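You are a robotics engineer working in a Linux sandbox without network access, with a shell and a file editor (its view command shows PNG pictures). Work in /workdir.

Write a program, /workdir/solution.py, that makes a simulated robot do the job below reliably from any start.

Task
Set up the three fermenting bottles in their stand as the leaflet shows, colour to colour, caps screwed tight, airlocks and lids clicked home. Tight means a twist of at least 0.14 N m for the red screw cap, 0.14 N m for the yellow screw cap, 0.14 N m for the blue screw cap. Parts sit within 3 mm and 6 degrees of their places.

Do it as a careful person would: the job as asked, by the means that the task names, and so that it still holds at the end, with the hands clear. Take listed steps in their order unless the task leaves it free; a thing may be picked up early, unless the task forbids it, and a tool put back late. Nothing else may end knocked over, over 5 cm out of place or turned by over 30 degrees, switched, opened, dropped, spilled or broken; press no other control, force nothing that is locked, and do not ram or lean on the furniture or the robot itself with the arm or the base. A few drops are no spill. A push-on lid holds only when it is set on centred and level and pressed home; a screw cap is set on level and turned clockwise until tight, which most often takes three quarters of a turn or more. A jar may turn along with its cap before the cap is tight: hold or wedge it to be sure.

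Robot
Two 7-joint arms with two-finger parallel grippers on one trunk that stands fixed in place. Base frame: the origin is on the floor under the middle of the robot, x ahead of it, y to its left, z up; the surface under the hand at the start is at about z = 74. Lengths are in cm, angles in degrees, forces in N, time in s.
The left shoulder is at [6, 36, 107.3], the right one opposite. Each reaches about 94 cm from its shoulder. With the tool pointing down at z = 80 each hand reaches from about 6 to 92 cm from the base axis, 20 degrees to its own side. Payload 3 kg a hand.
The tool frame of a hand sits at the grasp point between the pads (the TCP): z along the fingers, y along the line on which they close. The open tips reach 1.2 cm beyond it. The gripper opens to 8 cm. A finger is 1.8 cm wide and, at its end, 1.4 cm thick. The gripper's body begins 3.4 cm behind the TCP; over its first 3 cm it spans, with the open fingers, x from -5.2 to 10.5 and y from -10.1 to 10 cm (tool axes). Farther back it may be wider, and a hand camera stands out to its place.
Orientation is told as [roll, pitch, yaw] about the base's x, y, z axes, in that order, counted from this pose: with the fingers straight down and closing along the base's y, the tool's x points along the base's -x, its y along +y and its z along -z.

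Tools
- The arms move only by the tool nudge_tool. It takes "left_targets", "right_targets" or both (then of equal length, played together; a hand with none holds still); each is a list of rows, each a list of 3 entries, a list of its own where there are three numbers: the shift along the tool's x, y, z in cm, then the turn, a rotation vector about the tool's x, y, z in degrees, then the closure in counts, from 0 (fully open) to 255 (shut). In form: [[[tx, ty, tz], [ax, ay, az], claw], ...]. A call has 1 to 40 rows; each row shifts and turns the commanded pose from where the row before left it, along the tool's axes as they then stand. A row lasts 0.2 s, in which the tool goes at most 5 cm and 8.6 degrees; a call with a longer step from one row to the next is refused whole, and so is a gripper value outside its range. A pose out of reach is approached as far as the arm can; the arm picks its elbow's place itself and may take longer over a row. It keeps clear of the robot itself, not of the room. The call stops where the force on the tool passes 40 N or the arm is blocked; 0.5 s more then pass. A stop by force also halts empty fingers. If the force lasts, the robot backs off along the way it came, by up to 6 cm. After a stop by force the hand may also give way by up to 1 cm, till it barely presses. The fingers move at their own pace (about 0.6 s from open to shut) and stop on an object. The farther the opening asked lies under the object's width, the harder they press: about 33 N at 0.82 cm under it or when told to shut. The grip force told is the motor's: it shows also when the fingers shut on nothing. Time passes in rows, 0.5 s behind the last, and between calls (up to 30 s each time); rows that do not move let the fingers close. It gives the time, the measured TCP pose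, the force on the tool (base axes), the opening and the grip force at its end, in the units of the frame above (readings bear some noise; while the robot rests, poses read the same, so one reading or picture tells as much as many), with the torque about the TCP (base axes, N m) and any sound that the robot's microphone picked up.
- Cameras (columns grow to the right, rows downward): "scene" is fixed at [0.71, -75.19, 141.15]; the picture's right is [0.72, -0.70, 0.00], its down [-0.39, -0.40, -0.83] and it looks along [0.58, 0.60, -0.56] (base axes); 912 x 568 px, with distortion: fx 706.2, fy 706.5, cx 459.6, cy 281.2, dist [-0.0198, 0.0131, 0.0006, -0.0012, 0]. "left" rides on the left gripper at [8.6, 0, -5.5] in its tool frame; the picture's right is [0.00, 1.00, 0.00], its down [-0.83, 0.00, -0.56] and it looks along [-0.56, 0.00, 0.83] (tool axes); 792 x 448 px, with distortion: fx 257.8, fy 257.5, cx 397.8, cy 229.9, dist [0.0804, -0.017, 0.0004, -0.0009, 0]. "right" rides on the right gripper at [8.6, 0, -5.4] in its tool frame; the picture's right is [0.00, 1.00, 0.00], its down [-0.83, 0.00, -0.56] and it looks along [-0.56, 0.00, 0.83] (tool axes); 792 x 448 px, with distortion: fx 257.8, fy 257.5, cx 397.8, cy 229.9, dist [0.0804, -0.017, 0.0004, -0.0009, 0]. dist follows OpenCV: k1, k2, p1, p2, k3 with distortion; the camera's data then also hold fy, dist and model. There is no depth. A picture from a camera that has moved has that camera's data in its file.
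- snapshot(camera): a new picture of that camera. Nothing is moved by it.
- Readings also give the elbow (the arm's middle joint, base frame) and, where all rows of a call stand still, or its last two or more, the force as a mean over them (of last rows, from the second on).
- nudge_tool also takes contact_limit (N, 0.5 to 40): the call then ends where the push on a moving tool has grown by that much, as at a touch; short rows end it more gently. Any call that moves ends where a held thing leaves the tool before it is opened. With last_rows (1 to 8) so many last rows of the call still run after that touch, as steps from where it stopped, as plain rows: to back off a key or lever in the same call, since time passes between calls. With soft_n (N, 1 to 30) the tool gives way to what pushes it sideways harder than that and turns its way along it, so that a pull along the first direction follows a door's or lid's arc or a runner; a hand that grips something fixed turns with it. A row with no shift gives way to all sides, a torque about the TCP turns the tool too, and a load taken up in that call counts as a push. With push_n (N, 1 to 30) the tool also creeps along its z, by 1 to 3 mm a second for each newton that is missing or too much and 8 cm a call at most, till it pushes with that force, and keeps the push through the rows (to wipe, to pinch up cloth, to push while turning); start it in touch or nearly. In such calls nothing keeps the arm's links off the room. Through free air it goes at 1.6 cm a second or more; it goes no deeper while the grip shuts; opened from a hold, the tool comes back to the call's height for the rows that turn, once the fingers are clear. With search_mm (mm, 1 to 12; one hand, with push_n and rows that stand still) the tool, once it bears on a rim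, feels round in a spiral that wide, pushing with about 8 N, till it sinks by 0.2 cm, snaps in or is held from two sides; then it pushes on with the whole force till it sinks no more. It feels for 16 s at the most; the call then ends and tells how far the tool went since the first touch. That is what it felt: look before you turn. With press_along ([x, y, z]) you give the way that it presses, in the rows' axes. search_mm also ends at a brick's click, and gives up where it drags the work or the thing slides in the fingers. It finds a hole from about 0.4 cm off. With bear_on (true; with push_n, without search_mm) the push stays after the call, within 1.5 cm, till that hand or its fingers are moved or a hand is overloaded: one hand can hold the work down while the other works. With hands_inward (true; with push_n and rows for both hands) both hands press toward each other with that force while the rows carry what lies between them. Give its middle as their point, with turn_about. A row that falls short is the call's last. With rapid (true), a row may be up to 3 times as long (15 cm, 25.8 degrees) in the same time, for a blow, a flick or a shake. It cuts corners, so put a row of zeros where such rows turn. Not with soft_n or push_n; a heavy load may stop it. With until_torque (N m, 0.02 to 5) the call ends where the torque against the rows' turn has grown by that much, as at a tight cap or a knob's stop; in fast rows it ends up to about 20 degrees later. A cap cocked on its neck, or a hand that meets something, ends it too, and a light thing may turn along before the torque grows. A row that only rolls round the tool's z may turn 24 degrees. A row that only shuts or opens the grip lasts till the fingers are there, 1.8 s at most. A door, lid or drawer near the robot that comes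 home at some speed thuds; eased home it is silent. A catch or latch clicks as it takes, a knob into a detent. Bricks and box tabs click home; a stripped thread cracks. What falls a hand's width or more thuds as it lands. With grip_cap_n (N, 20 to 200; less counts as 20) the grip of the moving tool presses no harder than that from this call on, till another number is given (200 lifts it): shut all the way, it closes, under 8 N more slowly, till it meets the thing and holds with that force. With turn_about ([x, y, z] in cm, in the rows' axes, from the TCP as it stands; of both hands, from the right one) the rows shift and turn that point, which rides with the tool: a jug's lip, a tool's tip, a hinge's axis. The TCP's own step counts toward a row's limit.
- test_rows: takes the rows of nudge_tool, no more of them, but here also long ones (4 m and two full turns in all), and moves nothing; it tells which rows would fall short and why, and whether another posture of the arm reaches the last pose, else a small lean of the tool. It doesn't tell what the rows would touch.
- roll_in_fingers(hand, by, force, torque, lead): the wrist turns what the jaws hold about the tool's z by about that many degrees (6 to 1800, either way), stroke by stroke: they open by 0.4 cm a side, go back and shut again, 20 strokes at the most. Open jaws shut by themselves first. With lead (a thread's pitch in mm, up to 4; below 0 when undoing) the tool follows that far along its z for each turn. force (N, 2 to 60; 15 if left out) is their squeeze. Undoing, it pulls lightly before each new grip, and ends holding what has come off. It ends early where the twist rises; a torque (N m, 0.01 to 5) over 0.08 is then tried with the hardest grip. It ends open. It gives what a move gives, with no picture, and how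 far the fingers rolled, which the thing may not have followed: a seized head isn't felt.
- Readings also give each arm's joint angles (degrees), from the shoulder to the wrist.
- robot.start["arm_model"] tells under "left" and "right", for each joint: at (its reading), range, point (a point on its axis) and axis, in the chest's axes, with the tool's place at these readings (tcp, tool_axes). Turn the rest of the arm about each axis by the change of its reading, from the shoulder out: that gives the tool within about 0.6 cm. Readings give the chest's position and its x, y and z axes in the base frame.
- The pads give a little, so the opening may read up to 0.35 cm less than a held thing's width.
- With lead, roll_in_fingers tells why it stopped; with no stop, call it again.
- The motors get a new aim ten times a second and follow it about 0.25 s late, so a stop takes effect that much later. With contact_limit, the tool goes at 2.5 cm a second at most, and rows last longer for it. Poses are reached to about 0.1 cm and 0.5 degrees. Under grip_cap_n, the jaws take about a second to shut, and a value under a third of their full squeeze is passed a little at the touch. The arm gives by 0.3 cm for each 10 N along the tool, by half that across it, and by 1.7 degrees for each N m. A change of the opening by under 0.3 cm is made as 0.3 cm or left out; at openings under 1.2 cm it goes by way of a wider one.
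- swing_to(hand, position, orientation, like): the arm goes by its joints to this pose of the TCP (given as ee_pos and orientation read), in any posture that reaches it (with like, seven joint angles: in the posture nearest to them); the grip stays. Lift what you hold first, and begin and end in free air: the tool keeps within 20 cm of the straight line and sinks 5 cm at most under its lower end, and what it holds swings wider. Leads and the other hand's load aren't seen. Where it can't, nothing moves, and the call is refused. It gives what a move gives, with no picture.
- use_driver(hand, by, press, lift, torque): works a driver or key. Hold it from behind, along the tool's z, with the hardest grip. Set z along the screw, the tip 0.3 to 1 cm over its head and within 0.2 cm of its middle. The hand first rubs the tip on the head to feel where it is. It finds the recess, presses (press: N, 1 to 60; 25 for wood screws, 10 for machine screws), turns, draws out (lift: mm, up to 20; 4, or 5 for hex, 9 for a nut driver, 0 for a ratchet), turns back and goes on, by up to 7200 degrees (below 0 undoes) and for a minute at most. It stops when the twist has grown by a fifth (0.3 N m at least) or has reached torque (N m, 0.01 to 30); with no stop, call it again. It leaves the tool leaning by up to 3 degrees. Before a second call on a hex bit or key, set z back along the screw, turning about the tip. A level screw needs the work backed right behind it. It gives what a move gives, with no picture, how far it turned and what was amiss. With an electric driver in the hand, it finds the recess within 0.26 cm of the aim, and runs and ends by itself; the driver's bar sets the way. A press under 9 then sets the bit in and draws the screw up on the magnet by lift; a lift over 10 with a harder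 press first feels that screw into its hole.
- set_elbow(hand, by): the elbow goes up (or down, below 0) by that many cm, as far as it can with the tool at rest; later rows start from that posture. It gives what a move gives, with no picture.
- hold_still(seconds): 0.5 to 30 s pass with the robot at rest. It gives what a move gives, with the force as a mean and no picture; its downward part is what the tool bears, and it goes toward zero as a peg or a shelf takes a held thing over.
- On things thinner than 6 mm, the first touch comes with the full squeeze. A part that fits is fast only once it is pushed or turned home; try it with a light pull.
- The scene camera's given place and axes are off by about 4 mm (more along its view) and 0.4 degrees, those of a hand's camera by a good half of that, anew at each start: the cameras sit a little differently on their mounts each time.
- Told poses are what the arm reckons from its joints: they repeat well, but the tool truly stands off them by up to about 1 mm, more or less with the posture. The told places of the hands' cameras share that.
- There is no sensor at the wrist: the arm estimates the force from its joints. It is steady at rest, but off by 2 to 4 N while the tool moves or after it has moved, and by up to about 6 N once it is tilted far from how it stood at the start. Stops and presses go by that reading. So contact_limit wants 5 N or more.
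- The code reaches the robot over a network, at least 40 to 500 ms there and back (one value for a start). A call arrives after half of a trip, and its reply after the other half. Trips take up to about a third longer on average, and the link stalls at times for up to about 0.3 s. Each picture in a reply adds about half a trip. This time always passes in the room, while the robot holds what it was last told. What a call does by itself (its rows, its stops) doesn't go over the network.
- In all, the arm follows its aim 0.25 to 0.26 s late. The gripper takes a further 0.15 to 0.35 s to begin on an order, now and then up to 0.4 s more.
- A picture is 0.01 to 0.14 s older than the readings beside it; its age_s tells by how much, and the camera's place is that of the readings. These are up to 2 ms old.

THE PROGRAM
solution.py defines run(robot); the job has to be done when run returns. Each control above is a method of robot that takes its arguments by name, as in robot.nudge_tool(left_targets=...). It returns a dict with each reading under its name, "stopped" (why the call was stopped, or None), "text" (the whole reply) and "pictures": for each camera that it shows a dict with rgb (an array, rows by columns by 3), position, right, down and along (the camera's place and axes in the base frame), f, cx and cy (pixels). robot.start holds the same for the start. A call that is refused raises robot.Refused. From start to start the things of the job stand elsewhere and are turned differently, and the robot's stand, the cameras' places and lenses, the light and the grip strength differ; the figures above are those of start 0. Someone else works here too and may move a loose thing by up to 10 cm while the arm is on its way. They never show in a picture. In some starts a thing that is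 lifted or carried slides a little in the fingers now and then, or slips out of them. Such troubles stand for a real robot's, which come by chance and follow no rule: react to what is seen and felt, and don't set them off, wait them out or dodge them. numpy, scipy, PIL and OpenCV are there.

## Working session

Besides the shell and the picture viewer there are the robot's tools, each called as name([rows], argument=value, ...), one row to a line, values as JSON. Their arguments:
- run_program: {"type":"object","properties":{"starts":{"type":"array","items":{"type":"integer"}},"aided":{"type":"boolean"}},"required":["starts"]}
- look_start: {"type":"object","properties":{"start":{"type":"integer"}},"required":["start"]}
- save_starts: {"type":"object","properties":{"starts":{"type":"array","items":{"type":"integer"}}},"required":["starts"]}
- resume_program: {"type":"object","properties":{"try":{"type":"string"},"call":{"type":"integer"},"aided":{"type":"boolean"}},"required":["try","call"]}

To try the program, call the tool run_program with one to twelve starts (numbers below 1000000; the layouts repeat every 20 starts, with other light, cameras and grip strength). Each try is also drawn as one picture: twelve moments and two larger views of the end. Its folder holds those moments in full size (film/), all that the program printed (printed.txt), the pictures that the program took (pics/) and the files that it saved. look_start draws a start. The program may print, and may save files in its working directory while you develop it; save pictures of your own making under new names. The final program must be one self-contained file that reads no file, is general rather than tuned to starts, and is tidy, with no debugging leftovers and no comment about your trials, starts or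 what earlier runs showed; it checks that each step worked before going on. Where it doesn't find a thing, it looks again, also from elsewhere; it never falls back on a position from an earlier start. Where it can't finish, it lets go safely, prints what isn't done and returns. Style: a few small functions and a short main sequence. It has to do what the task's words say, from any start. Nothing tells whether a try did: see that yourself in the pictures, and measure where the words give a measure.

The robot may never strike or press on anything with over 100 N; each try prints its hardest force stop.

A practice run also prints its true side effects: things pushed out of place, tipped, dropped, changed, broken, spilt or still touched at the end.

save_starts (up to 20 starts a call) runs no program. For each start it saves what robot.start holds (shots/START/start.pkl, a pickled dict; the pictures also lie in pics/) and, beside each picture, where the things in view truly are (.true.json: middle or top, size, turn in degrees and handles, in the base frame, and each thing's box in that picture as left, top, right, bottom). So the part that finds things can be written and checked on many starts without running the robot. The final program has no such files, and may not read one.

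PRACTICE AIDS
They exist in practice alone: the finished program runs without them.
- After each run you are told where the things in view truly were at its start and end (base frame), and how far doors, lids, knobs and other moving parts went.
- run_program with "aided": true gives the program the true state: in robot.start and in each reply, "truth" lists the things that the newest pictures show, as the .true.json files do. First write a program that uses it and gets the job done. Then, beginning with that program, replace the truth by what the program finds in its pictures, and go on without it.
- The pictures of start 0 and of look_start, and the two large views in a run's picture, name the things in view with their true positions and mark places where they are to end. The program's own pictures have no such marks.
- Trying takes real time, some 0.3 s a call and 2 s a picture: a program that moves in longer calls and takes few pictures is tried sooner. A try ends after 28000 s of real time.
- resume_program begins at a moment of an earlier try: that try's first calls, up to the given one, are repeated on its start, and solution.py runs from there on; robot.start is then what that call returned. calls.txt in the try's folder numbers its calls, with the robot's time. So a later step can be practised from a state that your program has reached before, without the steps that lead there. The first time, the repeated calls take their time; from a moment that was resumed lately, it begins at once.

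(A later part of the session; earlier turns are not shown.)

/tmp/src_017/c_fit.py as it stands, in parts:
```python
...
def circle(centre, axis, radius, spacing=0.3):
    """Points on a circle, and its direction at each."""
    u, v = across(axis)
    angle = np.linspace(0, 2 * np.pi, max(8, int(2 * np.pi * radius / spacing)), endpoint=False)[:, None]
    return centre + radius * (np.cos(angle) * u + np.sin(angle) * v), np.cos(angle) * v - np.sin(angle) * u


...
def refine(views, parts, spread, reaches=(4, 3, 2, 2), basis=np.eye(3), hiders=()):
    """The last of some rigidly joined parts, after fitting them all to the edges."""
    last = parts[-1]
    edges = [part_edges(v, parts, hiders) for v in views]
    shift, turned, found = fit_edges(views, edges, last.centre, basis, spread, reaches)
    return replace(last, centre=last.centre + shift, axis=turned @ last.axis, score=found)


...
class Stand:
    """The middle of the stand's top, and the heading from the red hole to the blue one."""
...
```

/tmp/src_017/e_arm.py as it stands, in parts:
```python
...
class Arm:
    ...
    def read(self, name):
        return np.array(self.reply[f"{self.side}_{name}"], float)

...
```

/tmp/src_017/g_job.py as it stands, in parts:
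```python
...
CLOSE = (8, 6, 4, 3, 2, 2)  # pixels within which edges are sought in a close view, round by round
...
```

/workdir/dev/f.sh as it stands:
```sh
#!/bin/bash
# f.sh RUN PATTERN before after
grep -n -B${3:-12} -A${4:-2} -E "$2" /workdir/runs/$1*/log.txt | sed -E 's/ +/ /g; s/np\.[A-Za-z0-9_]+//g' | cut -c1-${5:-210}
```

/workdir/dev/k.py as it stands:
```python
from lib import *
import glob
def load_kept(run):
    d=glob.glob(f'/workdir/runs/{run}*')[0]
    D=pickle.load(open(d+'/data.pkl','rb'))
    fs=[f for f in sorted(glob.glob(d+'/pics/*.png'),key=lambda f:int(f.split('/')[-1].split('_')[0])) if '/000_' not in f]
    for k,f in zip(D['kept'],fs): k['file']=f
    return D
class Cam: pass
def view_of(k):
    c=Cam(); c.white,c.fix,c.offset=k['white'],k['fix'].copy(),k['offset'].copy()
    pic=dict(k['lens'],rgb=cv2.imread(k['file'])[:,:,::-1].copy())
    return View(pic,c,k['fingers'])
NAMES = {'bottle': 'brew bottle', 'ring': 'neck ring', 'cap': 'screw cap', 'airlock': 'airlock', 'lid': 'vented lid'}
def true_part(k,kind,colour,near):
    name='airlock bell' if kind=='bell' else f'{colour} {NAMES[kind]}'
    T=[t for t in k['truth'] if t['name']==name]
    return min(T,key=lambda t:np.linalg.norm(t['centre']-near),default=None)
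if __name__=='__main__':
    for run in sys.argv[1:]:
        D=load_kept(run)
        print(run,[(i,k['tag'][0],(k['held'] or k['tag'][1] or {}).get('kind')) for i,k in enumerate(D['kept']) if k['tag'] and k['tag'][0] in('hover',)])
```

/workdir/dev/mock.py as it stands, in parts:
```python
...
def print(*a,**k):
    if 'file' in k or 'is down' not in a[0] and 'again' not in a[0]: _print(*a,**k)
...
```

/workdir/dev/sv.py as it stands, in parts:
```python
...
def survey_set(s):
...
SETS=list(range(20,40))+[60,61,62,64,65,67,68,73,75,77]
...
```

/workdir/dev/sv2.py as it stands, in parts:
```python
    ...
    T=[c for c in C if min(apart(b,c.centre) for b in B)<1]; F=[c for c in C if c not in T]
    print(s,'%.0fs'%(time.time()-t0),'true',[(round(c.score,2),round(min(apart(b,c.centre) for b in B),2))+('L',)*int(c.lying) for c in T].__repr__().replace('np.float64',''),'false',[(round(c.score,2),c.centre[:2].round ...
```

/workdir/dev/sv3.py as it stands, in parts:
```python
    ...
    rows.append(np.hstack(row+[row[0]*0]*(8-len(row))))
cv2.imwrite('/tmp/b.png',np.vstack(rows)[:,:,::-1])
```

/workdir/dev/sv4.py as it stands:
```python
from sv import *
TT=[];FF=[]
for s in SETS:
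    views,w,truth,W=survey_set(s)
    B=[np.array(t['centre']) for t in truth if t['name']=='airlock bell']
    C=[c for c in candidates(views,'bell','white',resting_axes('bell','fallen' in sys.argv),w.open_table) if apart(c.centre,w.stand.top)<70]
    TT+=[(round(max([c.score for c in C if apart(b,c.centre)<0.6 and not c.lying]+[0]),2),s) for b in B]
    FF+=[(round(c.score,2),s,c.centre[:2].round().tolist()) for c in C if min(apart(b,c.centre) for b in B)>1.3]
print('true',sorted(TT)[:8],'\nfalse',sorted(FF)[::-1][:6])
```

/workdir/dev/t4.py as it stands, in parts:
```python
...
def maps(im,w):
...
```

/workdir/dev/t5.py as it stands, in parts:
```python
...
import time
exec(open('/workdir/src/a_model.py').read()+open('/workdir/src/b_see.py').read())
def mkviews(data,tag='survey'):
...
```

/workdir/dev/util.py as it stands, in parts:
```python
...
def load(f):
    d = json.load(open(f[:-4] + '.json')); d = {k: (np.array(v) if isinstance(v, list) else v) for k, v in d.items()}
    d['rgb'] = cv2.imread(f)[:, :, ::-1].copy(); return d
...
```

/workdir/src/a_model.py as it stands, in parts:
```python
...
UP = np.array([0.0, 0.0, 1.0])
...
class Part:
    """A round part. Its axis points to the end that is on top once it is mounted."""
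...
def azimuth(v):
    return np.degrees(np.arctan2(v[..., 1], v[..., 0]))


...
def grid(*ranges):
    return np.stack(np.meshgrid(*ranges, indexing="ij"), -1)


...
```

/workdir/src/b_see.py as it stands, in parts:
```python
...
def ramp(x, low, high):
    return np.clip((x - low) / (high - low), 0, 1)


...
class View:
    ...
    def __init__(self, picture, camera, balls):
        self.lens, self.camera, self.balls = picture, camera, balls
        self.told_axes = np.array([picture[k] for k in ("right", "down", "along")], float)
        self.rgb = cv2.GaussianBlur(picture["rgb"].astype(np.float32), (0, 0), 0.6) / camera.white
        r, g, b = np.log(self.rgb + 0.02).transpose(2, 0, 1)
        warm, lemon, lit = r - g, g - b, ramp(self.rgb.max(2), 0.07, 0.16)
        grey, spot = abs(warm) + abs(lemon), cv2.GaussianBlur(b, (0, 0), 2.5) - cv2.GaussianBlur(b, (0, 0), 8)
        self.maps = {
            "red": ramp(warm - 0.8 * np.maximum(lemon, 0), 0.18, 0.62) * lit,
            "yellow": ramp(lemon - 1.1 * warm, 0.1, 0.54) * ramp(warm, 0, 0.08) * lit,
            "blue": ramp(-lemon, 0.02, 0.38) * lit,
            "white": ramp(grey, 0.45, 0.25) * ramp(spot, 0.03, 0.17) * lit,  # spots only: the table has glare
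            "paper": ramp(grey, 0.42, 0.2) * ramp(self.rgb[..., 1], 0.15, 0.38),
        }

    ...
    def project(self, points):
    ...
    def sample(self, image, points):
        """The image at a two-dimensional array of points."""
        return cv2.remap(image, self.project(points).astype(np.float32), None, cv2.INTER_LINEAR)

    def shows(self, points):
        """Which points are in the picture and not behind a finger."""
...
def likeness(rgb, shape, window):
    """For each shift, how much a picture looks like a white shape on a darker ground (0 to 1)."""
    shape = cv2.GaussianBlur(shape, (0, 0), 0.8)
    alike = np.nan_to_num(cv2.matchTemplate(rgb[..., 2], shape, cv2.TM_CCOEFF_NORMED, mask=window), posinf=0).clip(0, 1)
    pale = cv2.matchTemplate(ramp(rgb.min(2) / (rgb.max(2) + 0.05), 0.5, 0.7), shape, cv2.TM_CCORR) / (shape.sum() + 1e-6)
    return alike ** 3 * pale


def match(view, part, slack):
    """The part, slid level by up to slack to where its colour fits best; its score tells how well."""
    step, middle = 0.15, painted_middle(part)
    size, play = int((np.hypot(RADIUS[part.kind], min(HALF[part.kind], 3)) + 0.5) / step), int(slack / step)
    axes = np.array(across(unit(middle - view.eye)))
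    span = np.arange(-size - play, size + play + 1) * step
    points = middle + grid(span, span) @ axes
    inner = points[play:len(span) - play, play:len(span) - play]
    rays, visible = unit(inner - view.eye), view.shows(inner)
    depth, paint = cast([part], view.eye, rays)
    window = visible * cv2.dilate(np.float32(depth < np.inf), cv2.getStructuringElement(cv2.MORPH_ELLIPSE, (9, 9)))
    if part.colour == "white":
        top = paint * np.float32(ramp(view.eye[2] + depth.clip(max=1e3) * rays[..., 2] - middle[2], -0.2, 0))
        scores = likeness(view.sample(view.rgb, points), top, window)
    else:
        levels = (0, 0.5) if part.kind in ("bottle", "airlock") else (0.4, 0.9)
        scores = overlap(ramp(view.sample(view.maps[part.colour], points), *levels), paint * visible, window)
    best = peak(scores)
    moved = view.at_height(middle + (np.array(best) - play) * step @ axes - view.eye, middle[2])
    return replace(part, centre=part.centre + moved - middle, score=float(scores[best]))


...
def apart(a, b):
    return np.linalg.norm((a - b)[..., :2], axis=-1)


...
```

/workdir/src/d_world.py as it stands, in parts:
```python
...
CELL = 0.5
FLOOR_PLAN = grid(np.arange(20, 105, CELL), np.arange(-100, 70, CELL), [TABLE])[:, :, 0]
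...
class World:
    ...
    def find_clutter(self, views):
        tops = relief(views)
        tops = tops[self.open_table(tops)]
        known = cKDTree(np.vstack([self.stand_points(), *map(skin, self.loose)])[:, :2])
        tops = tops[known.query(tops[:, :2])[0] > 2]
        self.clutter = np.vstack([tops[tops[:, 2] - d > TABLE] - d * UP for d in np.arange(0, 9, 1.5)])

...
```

```bash
cd /workdir/dev && export OMP_NUM_THREADS=1 && cat > sv6.py <<'E'
from k import *
def note_fit(*a): pass
for d in sorted(glob.glob('/workdir/runs/017*')):
    run=d.split('/')[-1]; D=load_kept(run); out=[]
    for i,k in enumerate(D['kept']):
        if k['tag'] and k['tag'][0]=='loose' and k['tag'][1]['kind']=='bell':
            p=Part(**k['tag'][1]); v=view_of(k); r=match(v,p,1.5); f=refine([v],[r],[0.2,0.2,1e-3,1e-3,1e-3,1e-3],CLOSE[2:]); t=true_part(k,'bell','',p.centre)
            out.append(f"L{r.score:.2f}/{f.score:.2f} e{apart(f.centre,np.array(t['centre'])) if t else -1:.2f}")
        if k['tag'] and k['tag'][0]=='after' and k['tag'][1]['kind']=='bell':
            p=Part(**k['tag'][1]); v=view_of(k); out.append(f"A{match(v,p,0.3).score:.2f}")
        if k['tag'] and k['tag'][0]=='after' and k['tag'][1]['kind']=='airlock':
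            p=Part(**k['tag'][1]); p=Part('bell','white',p.centre+1.8*UP,UP); v=view_of(k); out.append(f"none{match(v,p,0.3).score:.2f}")
    print(run[-2:],*out)
E
python sv6.py; grep -h "^SITS" ../runs/017*/log.txt | awk '{print $3, $4, $5}' | sort | awk '{a[$1]=a[$1]" "$2"/"$3} END{for(k in a) print k, a[k]}'
```

```text
60 none0.08 none0.06 none0.05 L0.78/0.94 e0.09 A0.67 L0.66/0.94 e0.10 L0.73/0.97 e0.13 L0.75/0.97 e0.08 A0.70 L0.29/1.00 e0.10 A0.08
61
62 none0.12 none0.09 none0.04 L0.72/0.99 e0.13 A0.70 L0.77/0.91 e0.10 A0.54 L0.78/0.92 e0.15 A0.70
64 none0.09 none0.01 none0.06 L0.72/1.00 e0.15 A0.72 L0.64/0.98 e0.14 A0.69 L0.73/1.00 e0.13 A0.45
65 none0.07 none0.09 none0.05 L0.62/1.00 e0.06 A0.67 L0.00/0.01 e45.52 L0.00/0.26 e41.93 L0.67/0.98 e0.11 A0.66 L0.25/0.33 e44.10 L0.00/0.22 e3.90 L0.23/0.25 e101.02 L0.22/0.22 e100.19
67 none0.05 none0.08 none0.04 L0.74/0.95 e0.12 A0.68 L0.81/1.00 e0.11 A0.73 L0.34/0.37 e99.08 L0.71/1.00 e0.05 A0.47
68 none0.05 none0.04 none0.01 L0.69/0.98 e0.15 A0.65 L0.68/0.98 e0.10 A0.66 L0.69/0.97 e0.06 A0.50
73 none0.00 none0.04 L0.68/0.97 e0.19 A0.72 L0.70/0.99 e0.14 A0.37
75 none0.05 none0.09 none0.02 L0.69/0.98 e0.14 A0.64 L0.68/0.96 e0.11 A0.63 L0.69/1.00 e0.09 A0.48
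77 none0.00 none0.08 none0.04 L0.68/1.00 e0.06 A0.68 L0.71/0.97 e0.05 A0.69 L0.77/0.98 e0.08 A0.60
bell  0.85/0.69 0.86/0.67 0.86/0.76 0.86/0.81 0.89/0.5 0.89/0.83 0.9/0.72 0.93/0.74 0.93/0.77 0.93/0.77 0.93/0.78 0.93/0.81 0.96/0.75 0.96/0.77 0.96/0.78 0.96/0.81 0.97/0.78 1.0/0.66 1.0/0.67 1.0/0.67 1.0/0.74 1.0/0.76 1.0/0.8 1.0/0.8 1.0/0.81
cap  0.38/0.12 0.4/0.13 0.82/0.73 0.85/0.8 0.86/0.73 0.87/0.71 0.88/0.67 0.88/0.71 0.88/0.78 0.89/0.72 0.89/0.72 0.89/0.74 0.89/0.74 0.89/0.74 0.89/0.76 0.9/0.73 0.91/0.69 0.91/0.71 0.91/0.72 0.91/0.78 0.92/0.6 0.92/0.72 0.92/0.72 0.92/0.73 0.92/0.73 0.93/0.7 0.93/0.7 0.93/0.73 0.93/0.76 0.93/0.78 0.93/0.79 0.93/0.85 0.94/0.71 0.94/0.73 0.94/0.73 0.94/0.73 0.94/0.73 0.94/0.74 0.94/0.75 0.94/0.78 0.95/0.68 0.95/0.71 0.95/0.71 0.95/0.71 0.95/0.72 0.95/0.72 0.95/0.72 0.95/0.72 0.95/0.72 0.95/0.73 0.95/0.73 0.95/0.73 0.95/0.73 0.95/0.74 0.95/0.74 0.95/0.75 0.95/0.76 0.96/0.71 0.96/0.71 0.96/0.74 0.96/0.74 0.98/0.71
lid  0.51/0.85 0.58/0.83 0.6/0.86 0.64/0.88 0.66/0.84 0.81/0.88 0.85/0.92 0.87/0.87 0.87/0.9 0.88/0.91 0.89/0.85 0.89/0.88 0.9/0.85 0.92/0.84 0.92/0.87 0.92/0.88 0.93/0.85 0.93/0.85 0.94/0.84 0.94/0.85 0.94/0.87 0.94/0.87 0.97/0.85 0.97/0.85 0.97/0.86
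ring  0.92/0.64 0.92/0.82 0.93/0.77 0.93/0.79 0.93/0.84 0.94/0.67 0.94/0.71 0.94/0.83 0.95/0.72 0.95/0.75 0.95/0.75 0.96/0.57 0.96/0.71 0.96/0.74 0.96/0.81 0.97/0.64 0.97/0.65 0.97/0.67 0.97/0.7 0.97/0.7 0.97/0.74 0.97/0.77 0.97/0.78 0.98/0.69 0.98/0.79 0.98/0.79 0.98/0.81 0.98/0.84 1.0/0.7 1.0/0.78
airlock  0.46/0.82 0.49/0.72 0.64/0.75 0.67/0.8 0.7/0.73 0.74/0.76 0.75/0.74 0.75/0.77 0.75/0.8 0.76/0.77 0.76/0.77 0.76/0.82 0.77/0.74 0.77/0.8 0.77/0.83 0.78/0.76 0.78/0.77 0.78/0.78 0.78/0.78 0.78/0.84 0.79/0.73 0.79/0.82 0.8/0.84 0.81/0.78 0.81/0.85 0.82/0.86
bottle  0.67/0.81 0.72/0.66 0.73/0.83 0.74/0.56 0.74/0.83 0.76/0.61 0.77/0.57 0.77/0.73 0.77/0.84 0.77/0.84 0.77/0.87 0.77/0.88 0.78/0.87 0.79/0.66 0.79/0.77 0.79/0.8 0.8/0.74 0.8/0.75 0.8/0.86 0.81/0.73 0.81/0.86 0.83/0.54 0.83/0.54 0.83/0.64 0.83/0.74 0.83/0.75 0.83/0.8 0.84/0.69 0.84/0.84 0.86/0.65
```

```bash
cd /workdir/dev && export OMP_NUM_THREADS=1 && cat > sv7.py <<'E'
from k import *
ims=[]
for run in('017_start60','017_start73'):
  D=load_kept(run)
  for i,k in enumerate(D['kept']):
    if k['tag'] and k['tag'][0] in('loose','after') and k['tag'][1]['kind']=='bell':
        p=Part(**k['tag'][1]); v=view_of(k); c=tuple(map(float,v.project(p.centre)))
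        im=cv2.resize(cv2.getRectSubPix(v.lens['rgb'],(110,110),c),None,fx=2,fy=2,interpolation=cv2.INTER_CUBIC)
        cv2.putText(im,f"{i} {match(v,p,1.5).score:.2f} {k['side'][0]}",(5,20),0,0.6,(255,255,0),2); ims.append(im); print(i,v.sample(v.rgb,(p.centre+1.53*UP)[None,None]),k['white'])
ims+=[ims[0]*0]*(-len(ims)%6)
cv2.imwrite('/tmp/b.png',np.vstack([np.hstack(ims[i:i+6]) for i in range(0,len(ims),6)])[:,:,::-1])
E
python sv7.py
```

```text
84 [[[0.91 0.88 0.87]]] [168.1  168.1  153.75]
86 [[[1.14 1.1  1.1 ]]] [168.1  168.1  153.75]
87 [[[0.82 0.79 0.77]]] [168.1  168.1  153.75]
101 [[[0.84 0.82 0.8 ]]] [168.1  168.1  153.75]
112 [[[1.08 1.05 1.05]]] [168.1  168.1  153.75]
114 [[[1.17 1.14 1.13]]] [168.1  168.1  153.75]
115 [[[0.73 0.69 0.66]]] [168.1  168.1  153.75]
117 [[[0.91 0.88 0.85]]] [168.1  168.1  153.75]
122 [[[0.91 0.95 0.97]]] [120.95 112.75 100.45]
124 [[[1.11 1.12 1.13]]] [120.95 112.75 100.45]
125 [[[0.89 0.93 0.95]]] [120.95 112.75 100.45]
127 [[[1.23 1.26 1.27]]] [120.95 112.75 100.45]
```

View /tmp/b.png

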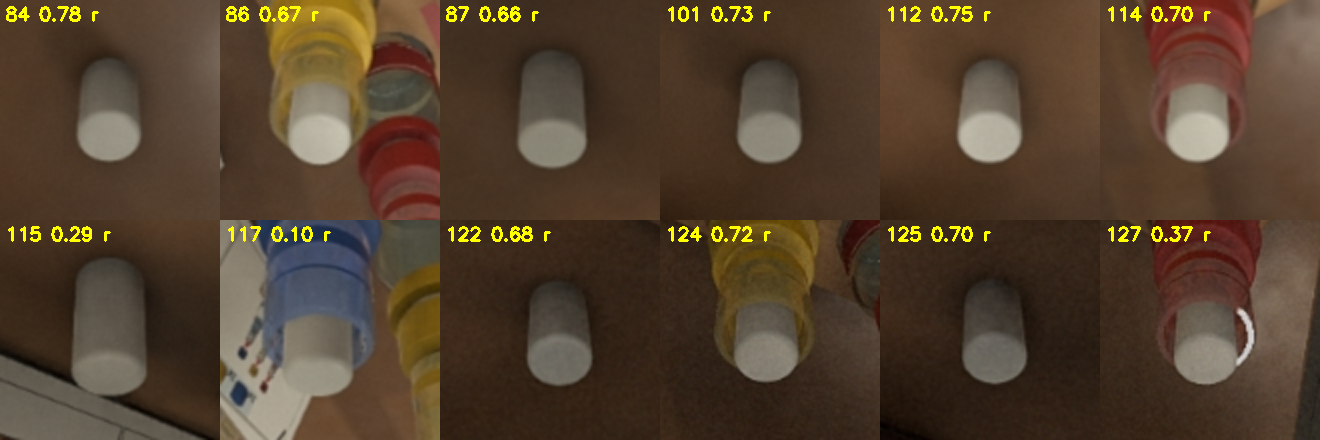

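```bash
cd /workdir && python - <<'E'
p='src/b_see.py'; s=open(p).read()
s=s.replace('cv2.matchTemplate(rgb[..., 2], shape,','cv2.matchTemplate(rgb.min(2), shape,')
s=s.replace('''        scores = likeness(view.sample(view.rgb, points), top, window)
''','''        scores = np.maximum(*(likeness(view.sample(view.rgb, points), top + side * paint, window) for side in (0, 1)))
''')
open(p,'w').write(s)
E
cd dev; export OMP_NUM_THREADS=1; (python sv4.py; python sv4.py fallen) > /tmp/o1 & python sv6.py > /tmp/o2; wait; cat /tmp/o1 /tmp/o2 | sed 's/np.float64//g' | tr -d '(),'
```

```text
true [0.68 65 0.76 65 0.79 67 0.81 33 0.81 34 0.81 38 0.82 20 0.82 67] 
false [0.49 77 [30.0 -6.0] 0.43 35 [31.0 -56.0] 0.42 25 [30.0 17.0] 0.41 22 [50.0 -54.0] 0.4 38 [31.0 -57.0] 0.39 77 [31.0 22.0]]
true [0.68 65 0.76 65 0.79 67 0.81 33 0.81 34 0.81 38 0.82 20 0.82 67] 
false [0.56 38 [31.0 -57.0] 0.49 77 [30.0 -6.0] 0.46 26 [33.0 -58.0] 0.43 23 [33.0 -59.0] 0.42 25 [30.0 17.0] 0.4 77 [30.0 23.0]]
60 none0.08 none0.06 none0.06 L0.80/0.94 e0.09 A0.72 L0.78/0.94 e0.10 L0.85/0.97 e0.13 L0.85/0.97 e0.07 A0.70 L0.51/1.00 e0.10 A0.18
61
62 none0.12 none0.07 none0.09 L0.83/0.98 e0.13 A0.70 L0.77/0.91 e0.10 A0.52 L0.77/0.92 e0.15 A0.86
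64 none0.09 none0.01 none0.08 L0.83/1.00 e0.15 A0.72 L0.76/0.98 e0.14 A0.76 L0.80/1.00 e0.13 A0.76
65 none0.07 none0.08 none0.07 L0.83/1.00 e0.06 A0.71 L0.00/0.01 e45.52 L0.00/0.26 e41.93 L0.81/0.97 e0.10 A0.76 L0.25/0.33 e44.10 L0.00/0.22 e3.90 L0.23/0.25 e101.02 L0.22/0.22 e100.19
67 none0.04 none0.06 none0.09 L0.82/0.93 e0.11 A0.69 L0.81/1.00 e0.10 A0.75 L0.38/0.31 e99.10 L0.82/0.99 e0.04 A0.70
68 none0.05 none0.05 none0.01 L0.81/0.98 e0.14 A0.65 L0.68/0.98 e0.10 A0.70 L0.85/0.97 e0.06 A0.70
73 none0.00 none0.04 L0.79/0.97 e0.19 A0.71 L0.79/0.96 e0.14 A0.40
75 none0.05 none0.09 none0.10 L0.84/0.98 e0.14 A0.65 L0.86/0.96 e0.11 A0.70 L0.82/1.00 e0.09 A0.72
77 none0.00 none0.08 none0.10 L0.86/1.00 e0.06 A0.68 L0.83/0.97 e0.05 A0.75 L0.83/0.98 e0.08 A0.83
```

```bash
cd /workdir/dev && export OMP_NUM_THREADS=1 && cat > cl1.py <<'E'
from sv import *
def ortho(views,P):
    best=np.full(P.shape[:2],1e9); out=np.zeros(P.shape,np.float32)
    for v in views:
        d=np.where(v.shows(P),apart(P,v.eye),1e9); m=d<best; out[m]=v.sample(v.rgb,P)[m]; best[m]=d[m]
    return (np.clip(out*1.3,0,1)*255).astype(np.uint8).copy()
ims=[]
for s in map(int,sys.argv[1:]):
    views,w,truth,W=survey_set(s)
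    w.loose=[Part(*p) for p in W['loose']]; w.find_clutter(views)
    x1,y1=w.leaflet[0,0]+14,w.leaflet[0,1]+4; c=0.1
    P=grid(np.arange(x1,x1-36,-c),np.arange(y1,y1-44,-c),[76.5])[:,:,0]
    im=ortho(views,P)
    top={}
    for p in w.clutter: k=(int((y1-p[1])/c),int((x1-p[0])/c)); top[k]=max(top.get(k,0),p[2])
    for k,z in top.items(): cv2.circle(im,k,1,(0,255,0) if z<78.5 else (255,0,255),-1)
    cv2.putText(im,str(s),(5,20),0,0.7,(255,255,0),2); ims.append(im[:360,:440])
    print(s,[(t['name'],t['centre'],t['size'],t['yaw']) for t in truth if not any(k in t['name'] for k in('bottle','ring','cap','airlock','lid'))])
ims+=[ims[0]*0]*(-len(ims)%3)
cv2.imwrite('/tmp/b.png',np.vstack([np.hstack(ims[i:i+3]) for i in range(0,len(ims),3)])[:,:,::-1])
E
python cl1.py 60 61 62 64 65 67 73 75 77
```

```text
60 []
61 []
62 []
64 []
65 []
67 []
73 []
75 []
77 []
```

View /tmp/b.png

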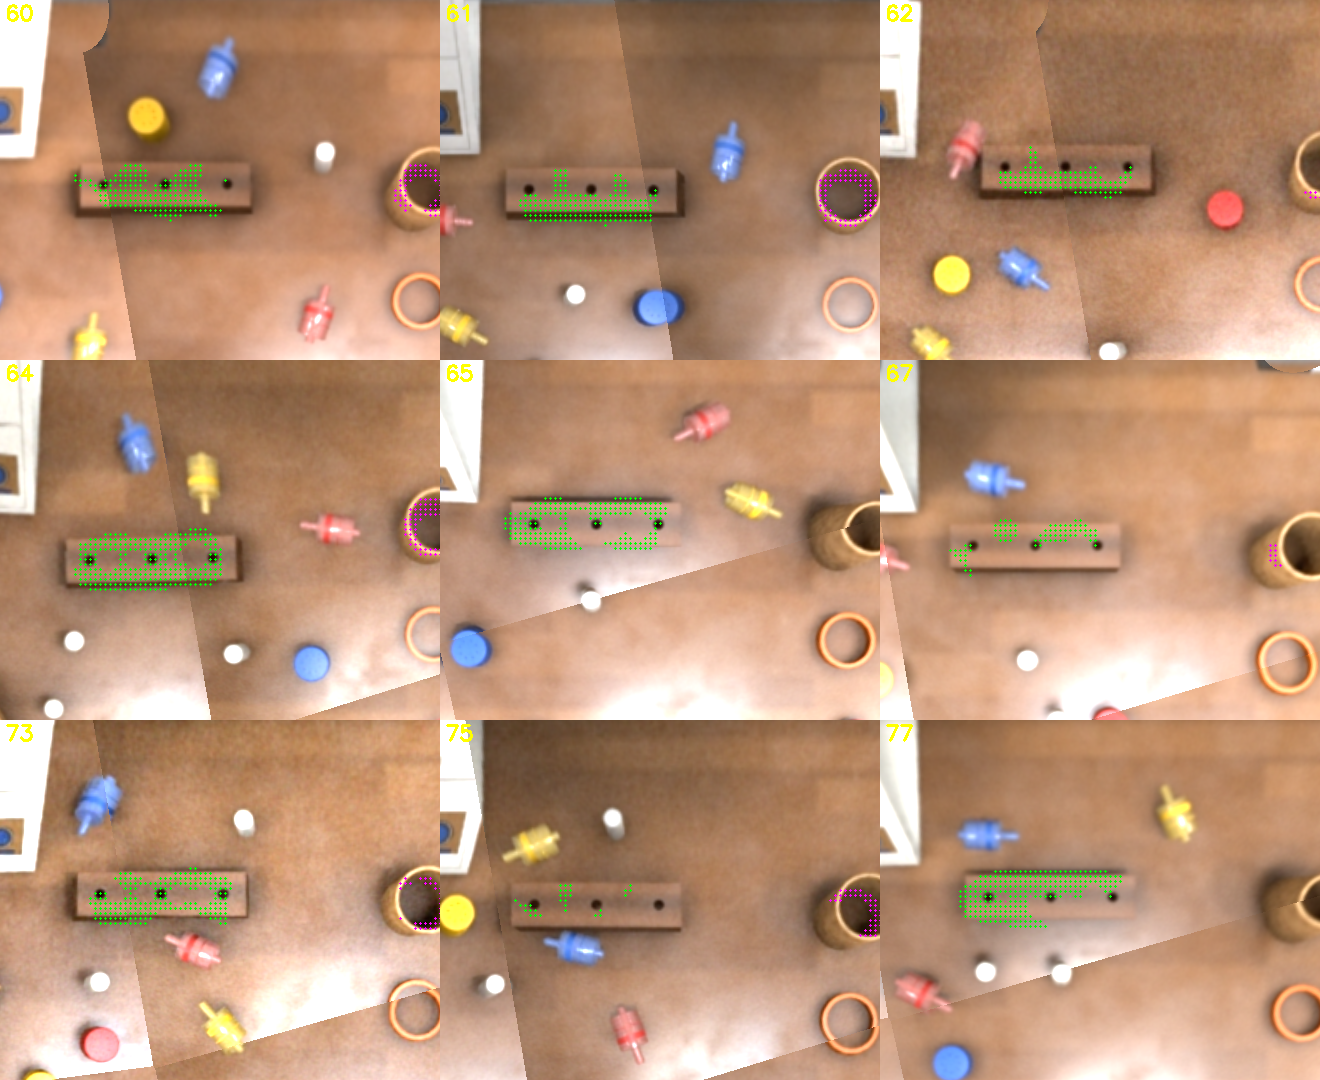

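```bash
cd /workdir && python - <<'E'
p='src/b_see.py'; s=open(p).read()
s=s.replace('''            "paper":''','''            "black": ramp(-spot, 0.1, 0.4),
            "paper":''')
open(p,'w').write(s)
E
cd dev; export OMP_NUM_THREADS=1; cat > cl2.py <<'E'
from sv import *
def overhead(views,name,height=0.0):
    plan=FLOOR_PLAN+height*UP
    shown=np.array([v.shows(plan) for v in views])
    return (shown*[v.sample(v.maps[name],plan) for v in views]).sum(0)/np.maximum(shown.sum(0),2)
def find_rack(views,h=3.0):
    dark=overhead(views,'black',h)
    spots=np.argwhere(dark>0.15)
    a,b=spots[cKDTree(spots).query_pairs(12.9/CELL,output_type='ndarray').T]
    scores=np.min([dark[tuple(p.T)] for p in (a,b,(a+b)//2)],0)*(np.linalg.norm(a-b,axis=1)>11.9/CELL)
    i=scores.argmax(); A,B=FLOOR_PLAN[tuple(a[i])],FLOOR_PLAN[tuple(b[i])]
    far=np.linalg.norm((a+b)/2-(a[i]+b[i])/2,axis=1)>4
    return Stand((A+B)/2+h*UP,azimuth(B-A),scores[i]),scores[far].max(),len(spots)
for s in SETS:
    views,w,truth,W=survey_set(s); t=time.time()
    r,second,n=find_rack(views)
    print(s,r.top,round(r.yaw),'%.2f %.2f'%(r.score,second),n,'rel leaflet',(r.top-w.leaflet[0])[:2],[round(find_rack(views,h)[0].score,2) for h in (2,2.5,3.5)],'%.1f'%(time.time()-t),flush=True)
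E
python cl2.py | sed 's/np.float64//g'
```

```text
20 [78.25 -8.25 77.  ] -88 0.94 0.83 4583 rel leaflet [ 0.75 19.25] [(0.98), (0.99), (0.95)] 0.7
21 [74.25  0.5  77.  ] -88 0.83 0.75 4961 rel leaflet [ 1.25 19.5 ] [(0.93), (0.83), (0.93)] 0.6
22 [76.75 -1.   77.  ] -88 0.89 0.79 4543 rel leaflet [ 1.23 19.  ] [(0.99), (0.95), (0.78)] 0.7
23 [78.25 -8.5  77.  ] -88 0.94 0.86 4746 rel leaflet [ 0.75 19.5 ] [(0.98), (0.99), (0.89)] 0.7
24 [71.5 -1.5 77. ] 90 0.84 0.74 4701 rel leaflet [ 1.7 19.5] [(0.74), (0.68), (0.74)] 0.7
25 [ 62. -24.  77.] 90 0.87 0.84 4930 rel leaflet [ 1.62 19.  ] [(0.77), (0.97), (0.75)] 0.6
26 [78.25 -8.5  77.  ] -88 0.96 0.82 4867 rel leaflet [ 0.75 19.5 ] [(0.96), (0.98), (0.85)] 0.7
27 [ 73.25 -18.5   77.  ] -88 0.94 0.79 4556 rel leaflet [ 0.75 19.5 ] [(0.95), (0.83), (0.91)] 0.7
28 [ 77.5 -14.5  77. ] 90 0.86 0.79 5095 rel leaflet [ 1.22 19.  ] [(0.97), (0.99), (0.91)] 0.7
29 [78.25 -4.5  77.  ] -88 0.87 0.76 4255 rel leaflet [ 1.25 19.  ] [(0.9), (0.91), (0.86)] 0.6
30 [77.75  0.   77.  ] -83 0.88 0.84 5349 rel leaflet [ 0.75 19.  ] [(1.0), (0.98), (0.9)] 0.7
31 [77.25 -5.   77.  ] -83 0.96 0.80 5115 rel leaflet [ 0.22 19.  ] [(1.0), (0.98), (0.81)] 0.7
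32 [73.75 -3.75 77.  ] -88 0.94 0.74 4576 rel leaflet [ 1.25 19.25] [(0.89), (0.74), (0.8)] 0.6
33 [67.25 -8.5  77.  ] -83 0.75 0.72 5092 rel leaflet [ 0.94 19.  ] [(0.82), (0.8), (0.86)] 0.7
34 [ 68.25 -13.5   77.  ] -88 0.90 0.84 4952 rel leaflet [ 0.75 19.  ] [(0.74), (0.84), (0.97)] 0.7
35 [ 65. -44.  77.] 90 0.94 0.92 4976 rel leaflet [ -7.5 -11.5] [(1.0), (0.95), (0.96)] 0.7
36 [73.25  1.5  77.  ] -88 0.88 0.76 4961 rel leaflet [ 0.75 19.5 ] [(0.93), (0.81), (0.9)] 0.7
37 [ 62.5 -22.5  77. ] -85 0.86 0.81 4571 rel leaflet [ 0.34 19.5 ] [(0.67), (0.83), (0.81)] 0.6
38 [73.75 -3.5  77.  ] -88 0.86 0.77 4811 rel leaflet [ 1.25 19.  ] [(0.88), (0.74), (0.91)] 0.6
39 [ 68.25 -18.5   77.  ] -88 0.89 0.76 4505 rel leaflet [ 0.75 19.5 ] [(0.74), (0.84), (0.9)] 0.7
60 [78.25 -8.   77.  ] -88 0.90 0.81 4768 rel leaflet [ 0.75 19.  ] [(0.91), (0.8), (0.87)] 0.7
61 [73.75  0.   77.  ] -88 0.93 0.88 5511 rel leaflet [ 0.75 18.5 ] [(0.91), (0.92), (0.98)] 0.7
62 [ 70. -34.  77.] 90 0.85 0.83 5306 rel leaflet [ -5.78 -14.  ] [(0.96), (0.87), (0.87)] 0.8
64 [ 64. -32.  77.] 90 0.95 0.89 6194 rel leaflet [ -5.94 -11.  ] [(0.72), (0.93), (0.82)] 1.0
65 [ 47.   -93.25  77.  ] -85 0.96 0.95 4977 rel leaflet [-13.38 -50.25] [(0.82), (0.98), (0.94)] 0.6
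67 [ 56.   -88.25  77.  ] 90 0.84 0.82 4777 rel leaflet [-16.5  -50.25] [(0.87), (0.92), (0.86)] 0.6
68 [ 77.5 -15.   77. ] 90 0.85 0.79 4821 rel leaflet [ 1.23 19.  ] [(0.9), (0.88), (0.83)] 0.7
73 [ 63.  -39.5  77. ] 90 0.98 0.82 6204 rel leaflet [ -3.31 -12.  ] [(0.78), (0.98), (0.95)] 0.9
75 [ 73.25 -14.    77.  ] -88 0.86 0.80 4828 rel leaflet [ 0.75 19.  ] [(0.92), (0.93), (0.9)] 0.7
77 [ 58.   -54.25  77.  ] 90 0.90 0.82 4755 rel leaflet [ -3.65 -12.75] [(0.67), (0.94), (0.93)] 0.6
```

```bash
cd /workdir && sed -i '/"black": ramp/d' src/b_see.py && cd dev; export OMP_NUM_THREADS=1; cat > cl2.py <<'E'
from sv import *
def overhead(views,images,height=0.0):
    plan=FLOOR_PLAN+height*UP
    shown=np.array([v.shows(plan) for v in views])
    return (shown*[v.sample(i,plan) for v,i in zip(views,images)]).sum(0)/np.maximum(shown.sum(0),1)
def find_rack(views,h=3.0):
    light=overhead(views,[v.rgb[...,0] for v in views],h)
    around=abs(np.hypot(*np.ogrid[-3:4,-3:4])-2.7)<0.6
    dots=1-(light+0.02)/(ndimage.minimum_filter(light,footprint=around)+0.02)
    spots=np.argwhere(dots>0.1)
    a,b=spots[cKDTree(spots).query_pairs(13/CELL,output_type='ndarray').T]
    scores=np.sum([dots[tuple(p.T)] for p in (a,b,(a+b)//2)],0)*(np.linalg.norm(a-b,axis=1)>11.5/CELL)/3
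    i=scores.argmax(); A,B=FLOOR_PLAN[tuple(a[i])],FLOOR_PLAN[tuple(b[i])]
    far=np.linalg.norm((a+b)/2-(a[i]+b[i])/2,axis=1)>4
    return Stand((A+B)/2+h*UP,azimuth(B-A),scores[i]),max([0,*scores[far]]),len(spots),np.linalg.norm(A-B)
for s in SETS:
    views,w,truth,W=survey_set(s); t=time.time()
    r,second,n,d=find_rack(views)
    print(s,r.top,round(r.yaw),'%.2f %.2f'%(r.score,second),n,round(d,1),'rel leaflet',(r.top-w.leaflet[0])[:2],[round(find_rack(views,h)[0].score,2) for h in (2,2.5,3.5)],'%.1f'%(time.time()-t),flush=True)
E
python cl2.py | sed 's/np.float64//g'
```

```text
20 [ 72.5  -39.25  77.  ] 90 0.53 0.17 47 12.5 rel leaflet [ -5.   -11.75] [(0.26), (0.57), (0.22)] 0.3
21 [ 68.   -29.25  77.  ] 90 0.45 0.23 54 12.5 rel leaflet [ -5.   -10.25] [(0.33), (0.57), (0.16)] 0.4
22 [ 73.   -34.25  77.  ] 90 0.35 0.12 49 12.5 rel leaflet [ -2.52 -14.25] [(0.24), (0.45), (0.17)] 0.3
23 [ 72.5 -39.5  77. ] 90 0.56 0.23 49 12.0 rel leaflet [ -5.  -11.5] [(0.35), (0.64), (0.12)] 0.3
24 [ 64.   -31.75  77.  ] 90 0.38 0.12 53 12.5 rel leaflet [ -5.8  -10.75] [(0.32), (0.58), (0.14)] 0.4
25 [ 57.5  -54.25  77.  ] 90 0.57 0.37 57 12.5 rel leaflet [ -2.88 -11.25] [(0.56), (0.68), (0.31)] 0.4
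26 [ 72.5  -39.25  77.  ] 90 0.37 0.24 44 12.5 rel leaflet [ -5.   -11.25] [(0.44), (0.62), (0.13)] 0.4
27 [ 67.5  -49.25  77.  ] 90 0.39 0.14 49 12.5 rel leaflet [ -5.   -11.25] [(0.41), (0.63), (0.2)] 0.4
28 [ 72.5  -44.25  77.  ] 90 0.45 0.28 44 12.5 rel leaflet [ -3.78 -10.75] [(0.46), (0.65), (0.0)] 0.3
29 [ 72.5  -34.25  77.  ] 90 0.30 0.24 39 12.5 rel leaflet [ -4.5  -10.75] [(0.26), (0.46), (0.14)] 0.3
30 [ 72.75 -29.5   77.  ] 88 0.35 0.22 55 12.0 rel leaflet [ -4.25 -10.5 ] [(0.31), (0.6), (0.14)] 0.4
31 [ 72.5  -34.25  77.  ] 90 0.42 0.11 52 12.5 rel leaflet [ -4.53 -10.25] [(0.31), (0.58), (0.15)] 0.4
32 [ 68.  -34.5  77. ] 90 0.45 0.24 47 12.0 rel leaflet [ -4.5 -11.5] [(0.34), (0.57), (0.16)] 0.4
33 [ 63.   -39.25  77.  ] 90 0.48 0.09 42 12.5 rel leaflet [ -3.31 -11.75] [(0.4), (0.56), (0.13)] 0.4
34 [ 63.   -44.25  77.  ] 90 0.65 0.13 41 12.5 rel leaflet [ -4.5  -11.75] [(0.36), (0.6), (0.24)] 0.4
35 [ 68.   -44.25  77.  ] 90 0.53 0.17 50 12.5 rel leaflet [ -4.5  -11.75] [(0.33), (0.58), (0.25)] 0.4
36 [ 67.5 -29.5  77. ] 90 0.43 0.23 64 12.0 rel leaflet [ -5.  -11.5] [(0.29), (0.55), (0.18)] 0.3
37 [ 58.   -54.25  77.  ] 90 0.58 0.25 66 12.5 rel leaflet [ -4.16 -12.25] [(0.5), (0.6), (0.19)] 0.4
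38 [ 68.  -34.5  77. ] 90 0.34 0.14 43 12.0 rel leaflet [ -4.5 -12. ] [(0.35), (0.51), (0.18)] 0.4
39 [ 63.   -49.25  77.  ] 90 0.49 0.16 54 12.5 rel leaflet [ -4.5  -11.25] [(0.43), (0.67), (0.2)] 0.3
60 [ 73.   -39.25  77.  ] 90 0.55 0.22 51 12.5 rel leaflet [ -4.5  -12.25] [(0.37), (0.65), (0.24)] 0.4
61 [ 68.  -29.5  77. ] 90 0.50 0.08 81 12.0 rel leaflet [ -5. -11.] [(0.32), (0.65), (0.16)] 0.3
62 [ 73.   -34.25  77.  ] 90 0.41 0.19 74 12.5 rel leaflet [ -2.78 -14.25] [(0.4), (0.57), (0.19)] 0.3
64 [ 64. -32.  77.] 90 0.65 0.27 77 12.0 rel leaflet [ -5.94 -11.  ] [(0.17), (0.52), (0.33)] 0.3
65 [ 58.   -54.25  77.  ] 90 0.67 0.30 88 12.5 rel leaflet [ -2.38 -11.25] [(0.54), (0.74), (0.28)] 0.3
67 [ 68.   -49.25  77.  ] 90 0.56 0.22 64 12.5 rel leaflet [ -4.5  -11.25] [(0.36), (0.63), (0.23)] 0.3
68 [ 72.5  -44.25  77.  ] 90 0.47 0.38 64 12.5 rel leaflet [ -3.77 -10.25] [(0.47), (0.67), (0.21)] 0.3
73 [ 63.  -39.5  77. ] 90 0.67 0.17 76 12.0 rel leaflet [ -3.31 -12.  ] [(0.32), (0.73), (0.34)] 0.3
75 [ 68.   -44.25  77.  ] 90 0.38 0.22 69 12.5 rel leaflet [ -4.5  -11.25] [(0.44), (0.67), (0.12)] 0.3
77 [ 58.   -54.25  77.  ] 90 0.58 0.32 79 12.5 rel leaflet [ -3.65 -12.75] [(0.45), (0.68), (0.23)] 0.3
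```

```bash
cd /workdir && for s in 60 75; do dev/f.sh 017_start$s "did not get where" 4 6 330; echo ----; done; head -c 1500 runs/017_start60/calls.txt; python3 -c "
import pickle,numpy as np
np.set_printoptions(precision=2,suppress=True)
s=pickle.load(open('shots/0/start.pkl','rb'))
for k,v in s['arm_model']['right'].items(): print(k,np.array(v).tolist())
print(s['arm_model']['left']['range'], s['arm_model']['left']['axis'])"
```

```text
829- picture 88
830-HELD 0.86 [ 0.09 -0.08 -0.06] 0.0 true-est [-0.12 0.07 -0.05] tilt 1 yaw -115.0
831-SEAT 0.79 [ 0.34 -0.06 0.01]
832- #680 1152.5 r [ 63.55 8.09 98.4 0. -12.1 80. ] miss [-0.31 -0.24 1.56] F [-3.3 1.8 1.9] w 1.7 true-est [-0.04 0.1 -0.06] tilt 1 yaw -115.0
833:FAILED the right arm did not get where it was sent
834- picture 89
835- #682 1154.2 l [ 37.92 50.03 109.92 -0.1 -0.1 0.2 ] miss [-0.06 0.02 -0.05] F [ 0.7 -0.2 -0.6] w 7.96 
836- #683 1155.3 r [ 63.64 7.99 99.61 0. -12.1 79.5 ] miss [ 0.09 -0.1 -4.79] F [-2.2 4.3 1.2] w 1.7 true-est [-0.03 0.1 -0.07] tilt 1 yaw -116.0
837:FAILED2 the right arm did not get where it was sent
838- picture 90
839- #685 1156.7 l [ 37.92 50.03 109.92 -0.1 -0.1 0.2 ] miss [-0.06 0.02 -0.05] F [ 0.9 0.1 -0.4] w 7.96 
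840- #686 1157.8 r [ 63.72 7.95 100.75 0. -12.1 79.5 ] miss [ 0.08 -0.04 -4.86] F [-2.4 4.1 0.4] w 1.7 true-est [-0.11 0.14 -0.01] tilt 1 yaw -116.0
841:FAILED2 the right arm did not get where it was sent
842- picture 91
843- #688 1159.1 l [ 37.92 50.03 109.92 -0.1 -0.1 0.2 ] miss [-0.06 0.02 -0.05] F [ 0.8 0.1 -0.3] w 7.96 
844- picture 92
845- #692 1165.5 r [ 39.87 7.84 103.86 0. -12.1 79.5 ] miss [-0.13 -0.11 -0.14] F [-1.3 2.1 2.6] w 1.7 true-est [-0.06 0.15 -0.02] tilt 1 yaw -116.0
846- #693 1167.0 r [ 39.86 -7.98 103.94 -0.1 -11.9 60. ] miss [-0.14 -0. -0.06] F [-1.3 2.2 0.3] w 1.7 true-est [-0.05 0.2 -0. ] tilt 0 yaw -135.0
847- #694 1172.8 r [ 55.77 -8. 79.57 -0.1 -11.9 60. ] miss [-0.15 -0.02 -0.12] F [-0.9 3.2 0.6] w 1.7 true-est [-0.06 0.12 -0.03] tilt 0 yaw -135.0
----
816- #670 1276.2 r [ 74.47 -38.42 81.63 0.1 -12.1 113.5 ] miss [ 0.01 -0.11 0.07] F [ 1.3 -0.4 2.9] w 2.92 true-est [ 0.06 0.07 -0. ] tilt 90 yaw -150.0
817- #673 1283.2 r [ 49.99 -38.33 103.94 0. -12.1 113.5 ] miss [-0.01 0.01 -0.06] F [ 0.4 -0.8 2.9] w 2.92 true-est [ 0.04 0.08 -0.01] tilt 90 yaw -138.0
818- #674 1286.9 r [ 50.05 -11.8 103.91 0.8 77.8 180.9 ] miss [ 0.05 -0.04 -0.09] F [ 0.1 -1.3 2.9] w 2.92 true-est [0.12 0. 0.02] tilt 0 yaw -180.0
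819- #675 1288.1 r [ 50.85 -11.81 102.8 0.7 77.8 180.3 ] miss [-6.35 -0.05 8.37] F [1.1 0. 3.5] w 2.92 true-est [0.12 0.01 0.03] tilt 0 yaw 180.0
820:FAILED the right arm did not get where it was sent
821- picture 95
822- #677 1289.7 l [ 37.91 49.88 109.93 -0.1 0. 0.1 ] miss [-0.06 -0.08 -0.05] F [-2.5 -2.9 -0.6] w 7.99 
823- picture 96
824- #681 1311.0 r [ 48.5 19.21 98.97 -0.2 -11.9 120.1 ] miss [ 0.09 -0.08 -0.03] F [-0.2 -1.7 2.3] w 2.92 true-est [ 0.01 -0.02 -0.04] tilt 90 yaw -178.0
825- #682 1315.4 r [ 48.42 19.27 78.18 -0.2 -11.9 120.2 ] miss [ 0.01 -0.02 0.05] F [-0.5 -1.3 3.4] w 2.92 true-est [-0.01 0.02 -0.05] tilt 90 yaw -175.0
826- #683 1317.7 r [ 48.52 19.22 75.63 -0.1 -12.2 119.8 ] miss [ 0.11 -0.07 0.3 ] F [-0.4 -1.6 8.1] w 2.92 c true-est [-0.01 0.07 -0. ] tilt 90 yaw -151.0
----
1 1.1 s nudge_tool
2 3.0 s nudge_tool
3 4.1 s nudge_tool
4 7.5 s nudge_tool
5 9.0 s nudge_tool
6 9.2 s snapshot
7 12.3 s nudge_tool
8 12.5 s snapshot
9 14.9 s nudge_tool
10 15.2 s snapshot
11 18.2 s nudge_tool
12 18.4 s snapshot
13 20.3 s nudge_tool
14 23.0 s nudge_tool
15 23.2 s snapshot
16 25.6 s nudge_tool
17 25.8 s snapshot
18 28.8 s nudge_tool
19 29.0 s snapshot
20 31.5 s nudge_tool
21 31.8 s snapshot
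22 33.2 s nudge_tool
23 37.0 s nudge_tool
24 37.3 s test_rows
25 39.4 s nudge_tool
26 39.6 s snapshot
27 40.0 s test_rows
28 43.1 s nudge_tool
29 43.3 s snapshot
30 43.7 s test_rows
31 46.8 s nudge_tool
32 47.0 s snapshot
33 47.4 s test_rows
34 51.3 s nudge_tool
35 51.6 s snapshot
36 51.9 s test_rows
37 55.0 s nudge_tool
38 55.3 s snapshot
39 55.6 s test_rows
40 58.7 s nudge_tool
41 59.0 s snapshot
42 60.4 s nudge_tool
43 64.5 s nudge_tool
44 68.7 s nudge_tool
45 68.9 s test_rows
46 71.0 s nudge_tool
47 71.3 s snapshot
48 71.7 s test_rows
49 74.9 s nudge_tool
50 75.1 s snapshot
51 75.5 s test_rows
52 78.6 s nudge_tool
53 78.8 s snapshot
54 79.2 s test_rows
55 82.3 s nudge_tool
56 82.5 s snapshot
57 82.9 s test_rows
58 86.1 s nudge_tool
59 86.3 s snapshot
60 86.7 s test_rows
61 89.9 s nudge_tool
62 90.1 s snapshot
63 91.5 s nudge_tool
64 96.2 s nudge_tool
65 118.0 s test_rows
66 118.3 s test_rows
67 120.4 s nudge_tool
68 120.7 s test_rows
69 128.6 s nudge_tool
70 130.8 s nudge_tool
71 131.0 s snapshot
72 132.1 s nudge_tool
73 135.4 s nudge_tool
74 137.2 s nudge_tool
75 139.1at [18.26, 5.03, 4.77, 119.85, -0.53, 55.15, 23.33]
range [[-164.0, 164.0], [-99.0, 99.0], [-164.0, 164.0], [6.0, 174.0], [-164.0, 164.0], [-33.0, 179.0], [-209.0, 119.0]]
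point [[6.0, -36.0, 0.0], [6.0, -36.0, 0.0], [8.63, -35.13, 31.48], [16.19, -31.91, 30.76], [49.49, -17.65, 15.58], [49.49, -17.65, 15.58], [57.58, -14.18, 4.88]]
axis [[0.0, 0.0, 1.0], [-0.3133, 0.9496, 0.0], [0.0833, 0.0275, 0.9961], [-0.3909, 0.9204, 0.0073], [0.7536, 0.3246, -0.5716], [-0.3958, 0.9184, -0.0004], [0.0, -0.0004, -1.0]]
slides [False, False, False, False, False, False, False]
tcp [57.58, -14.18, -5.12]
tool_axes [[-1.0, 0.0003, 0.0], [0.0003, 1.0, -0.0004], [0.0, -0.0004, -1.0]]
[[-164.0, 164.0], [-99.0, 99.0], [-164.0, 164.0], [6.0, 174.0], [-164.0, 164.0], [-33.0, 179.0], [-209.0, 119.0]] [[0.0, 0.0, -1.0], [0.1311, 0.9914, 0.0], [0.2439, -0.0322, -0.9693], [0.2423, 0.9698, 0.0287], [-0.7435, 0.1666, 0.6477], [0.219, 0.9757, 0.0004], [0.0004, -0.0005, 1.0]]
```

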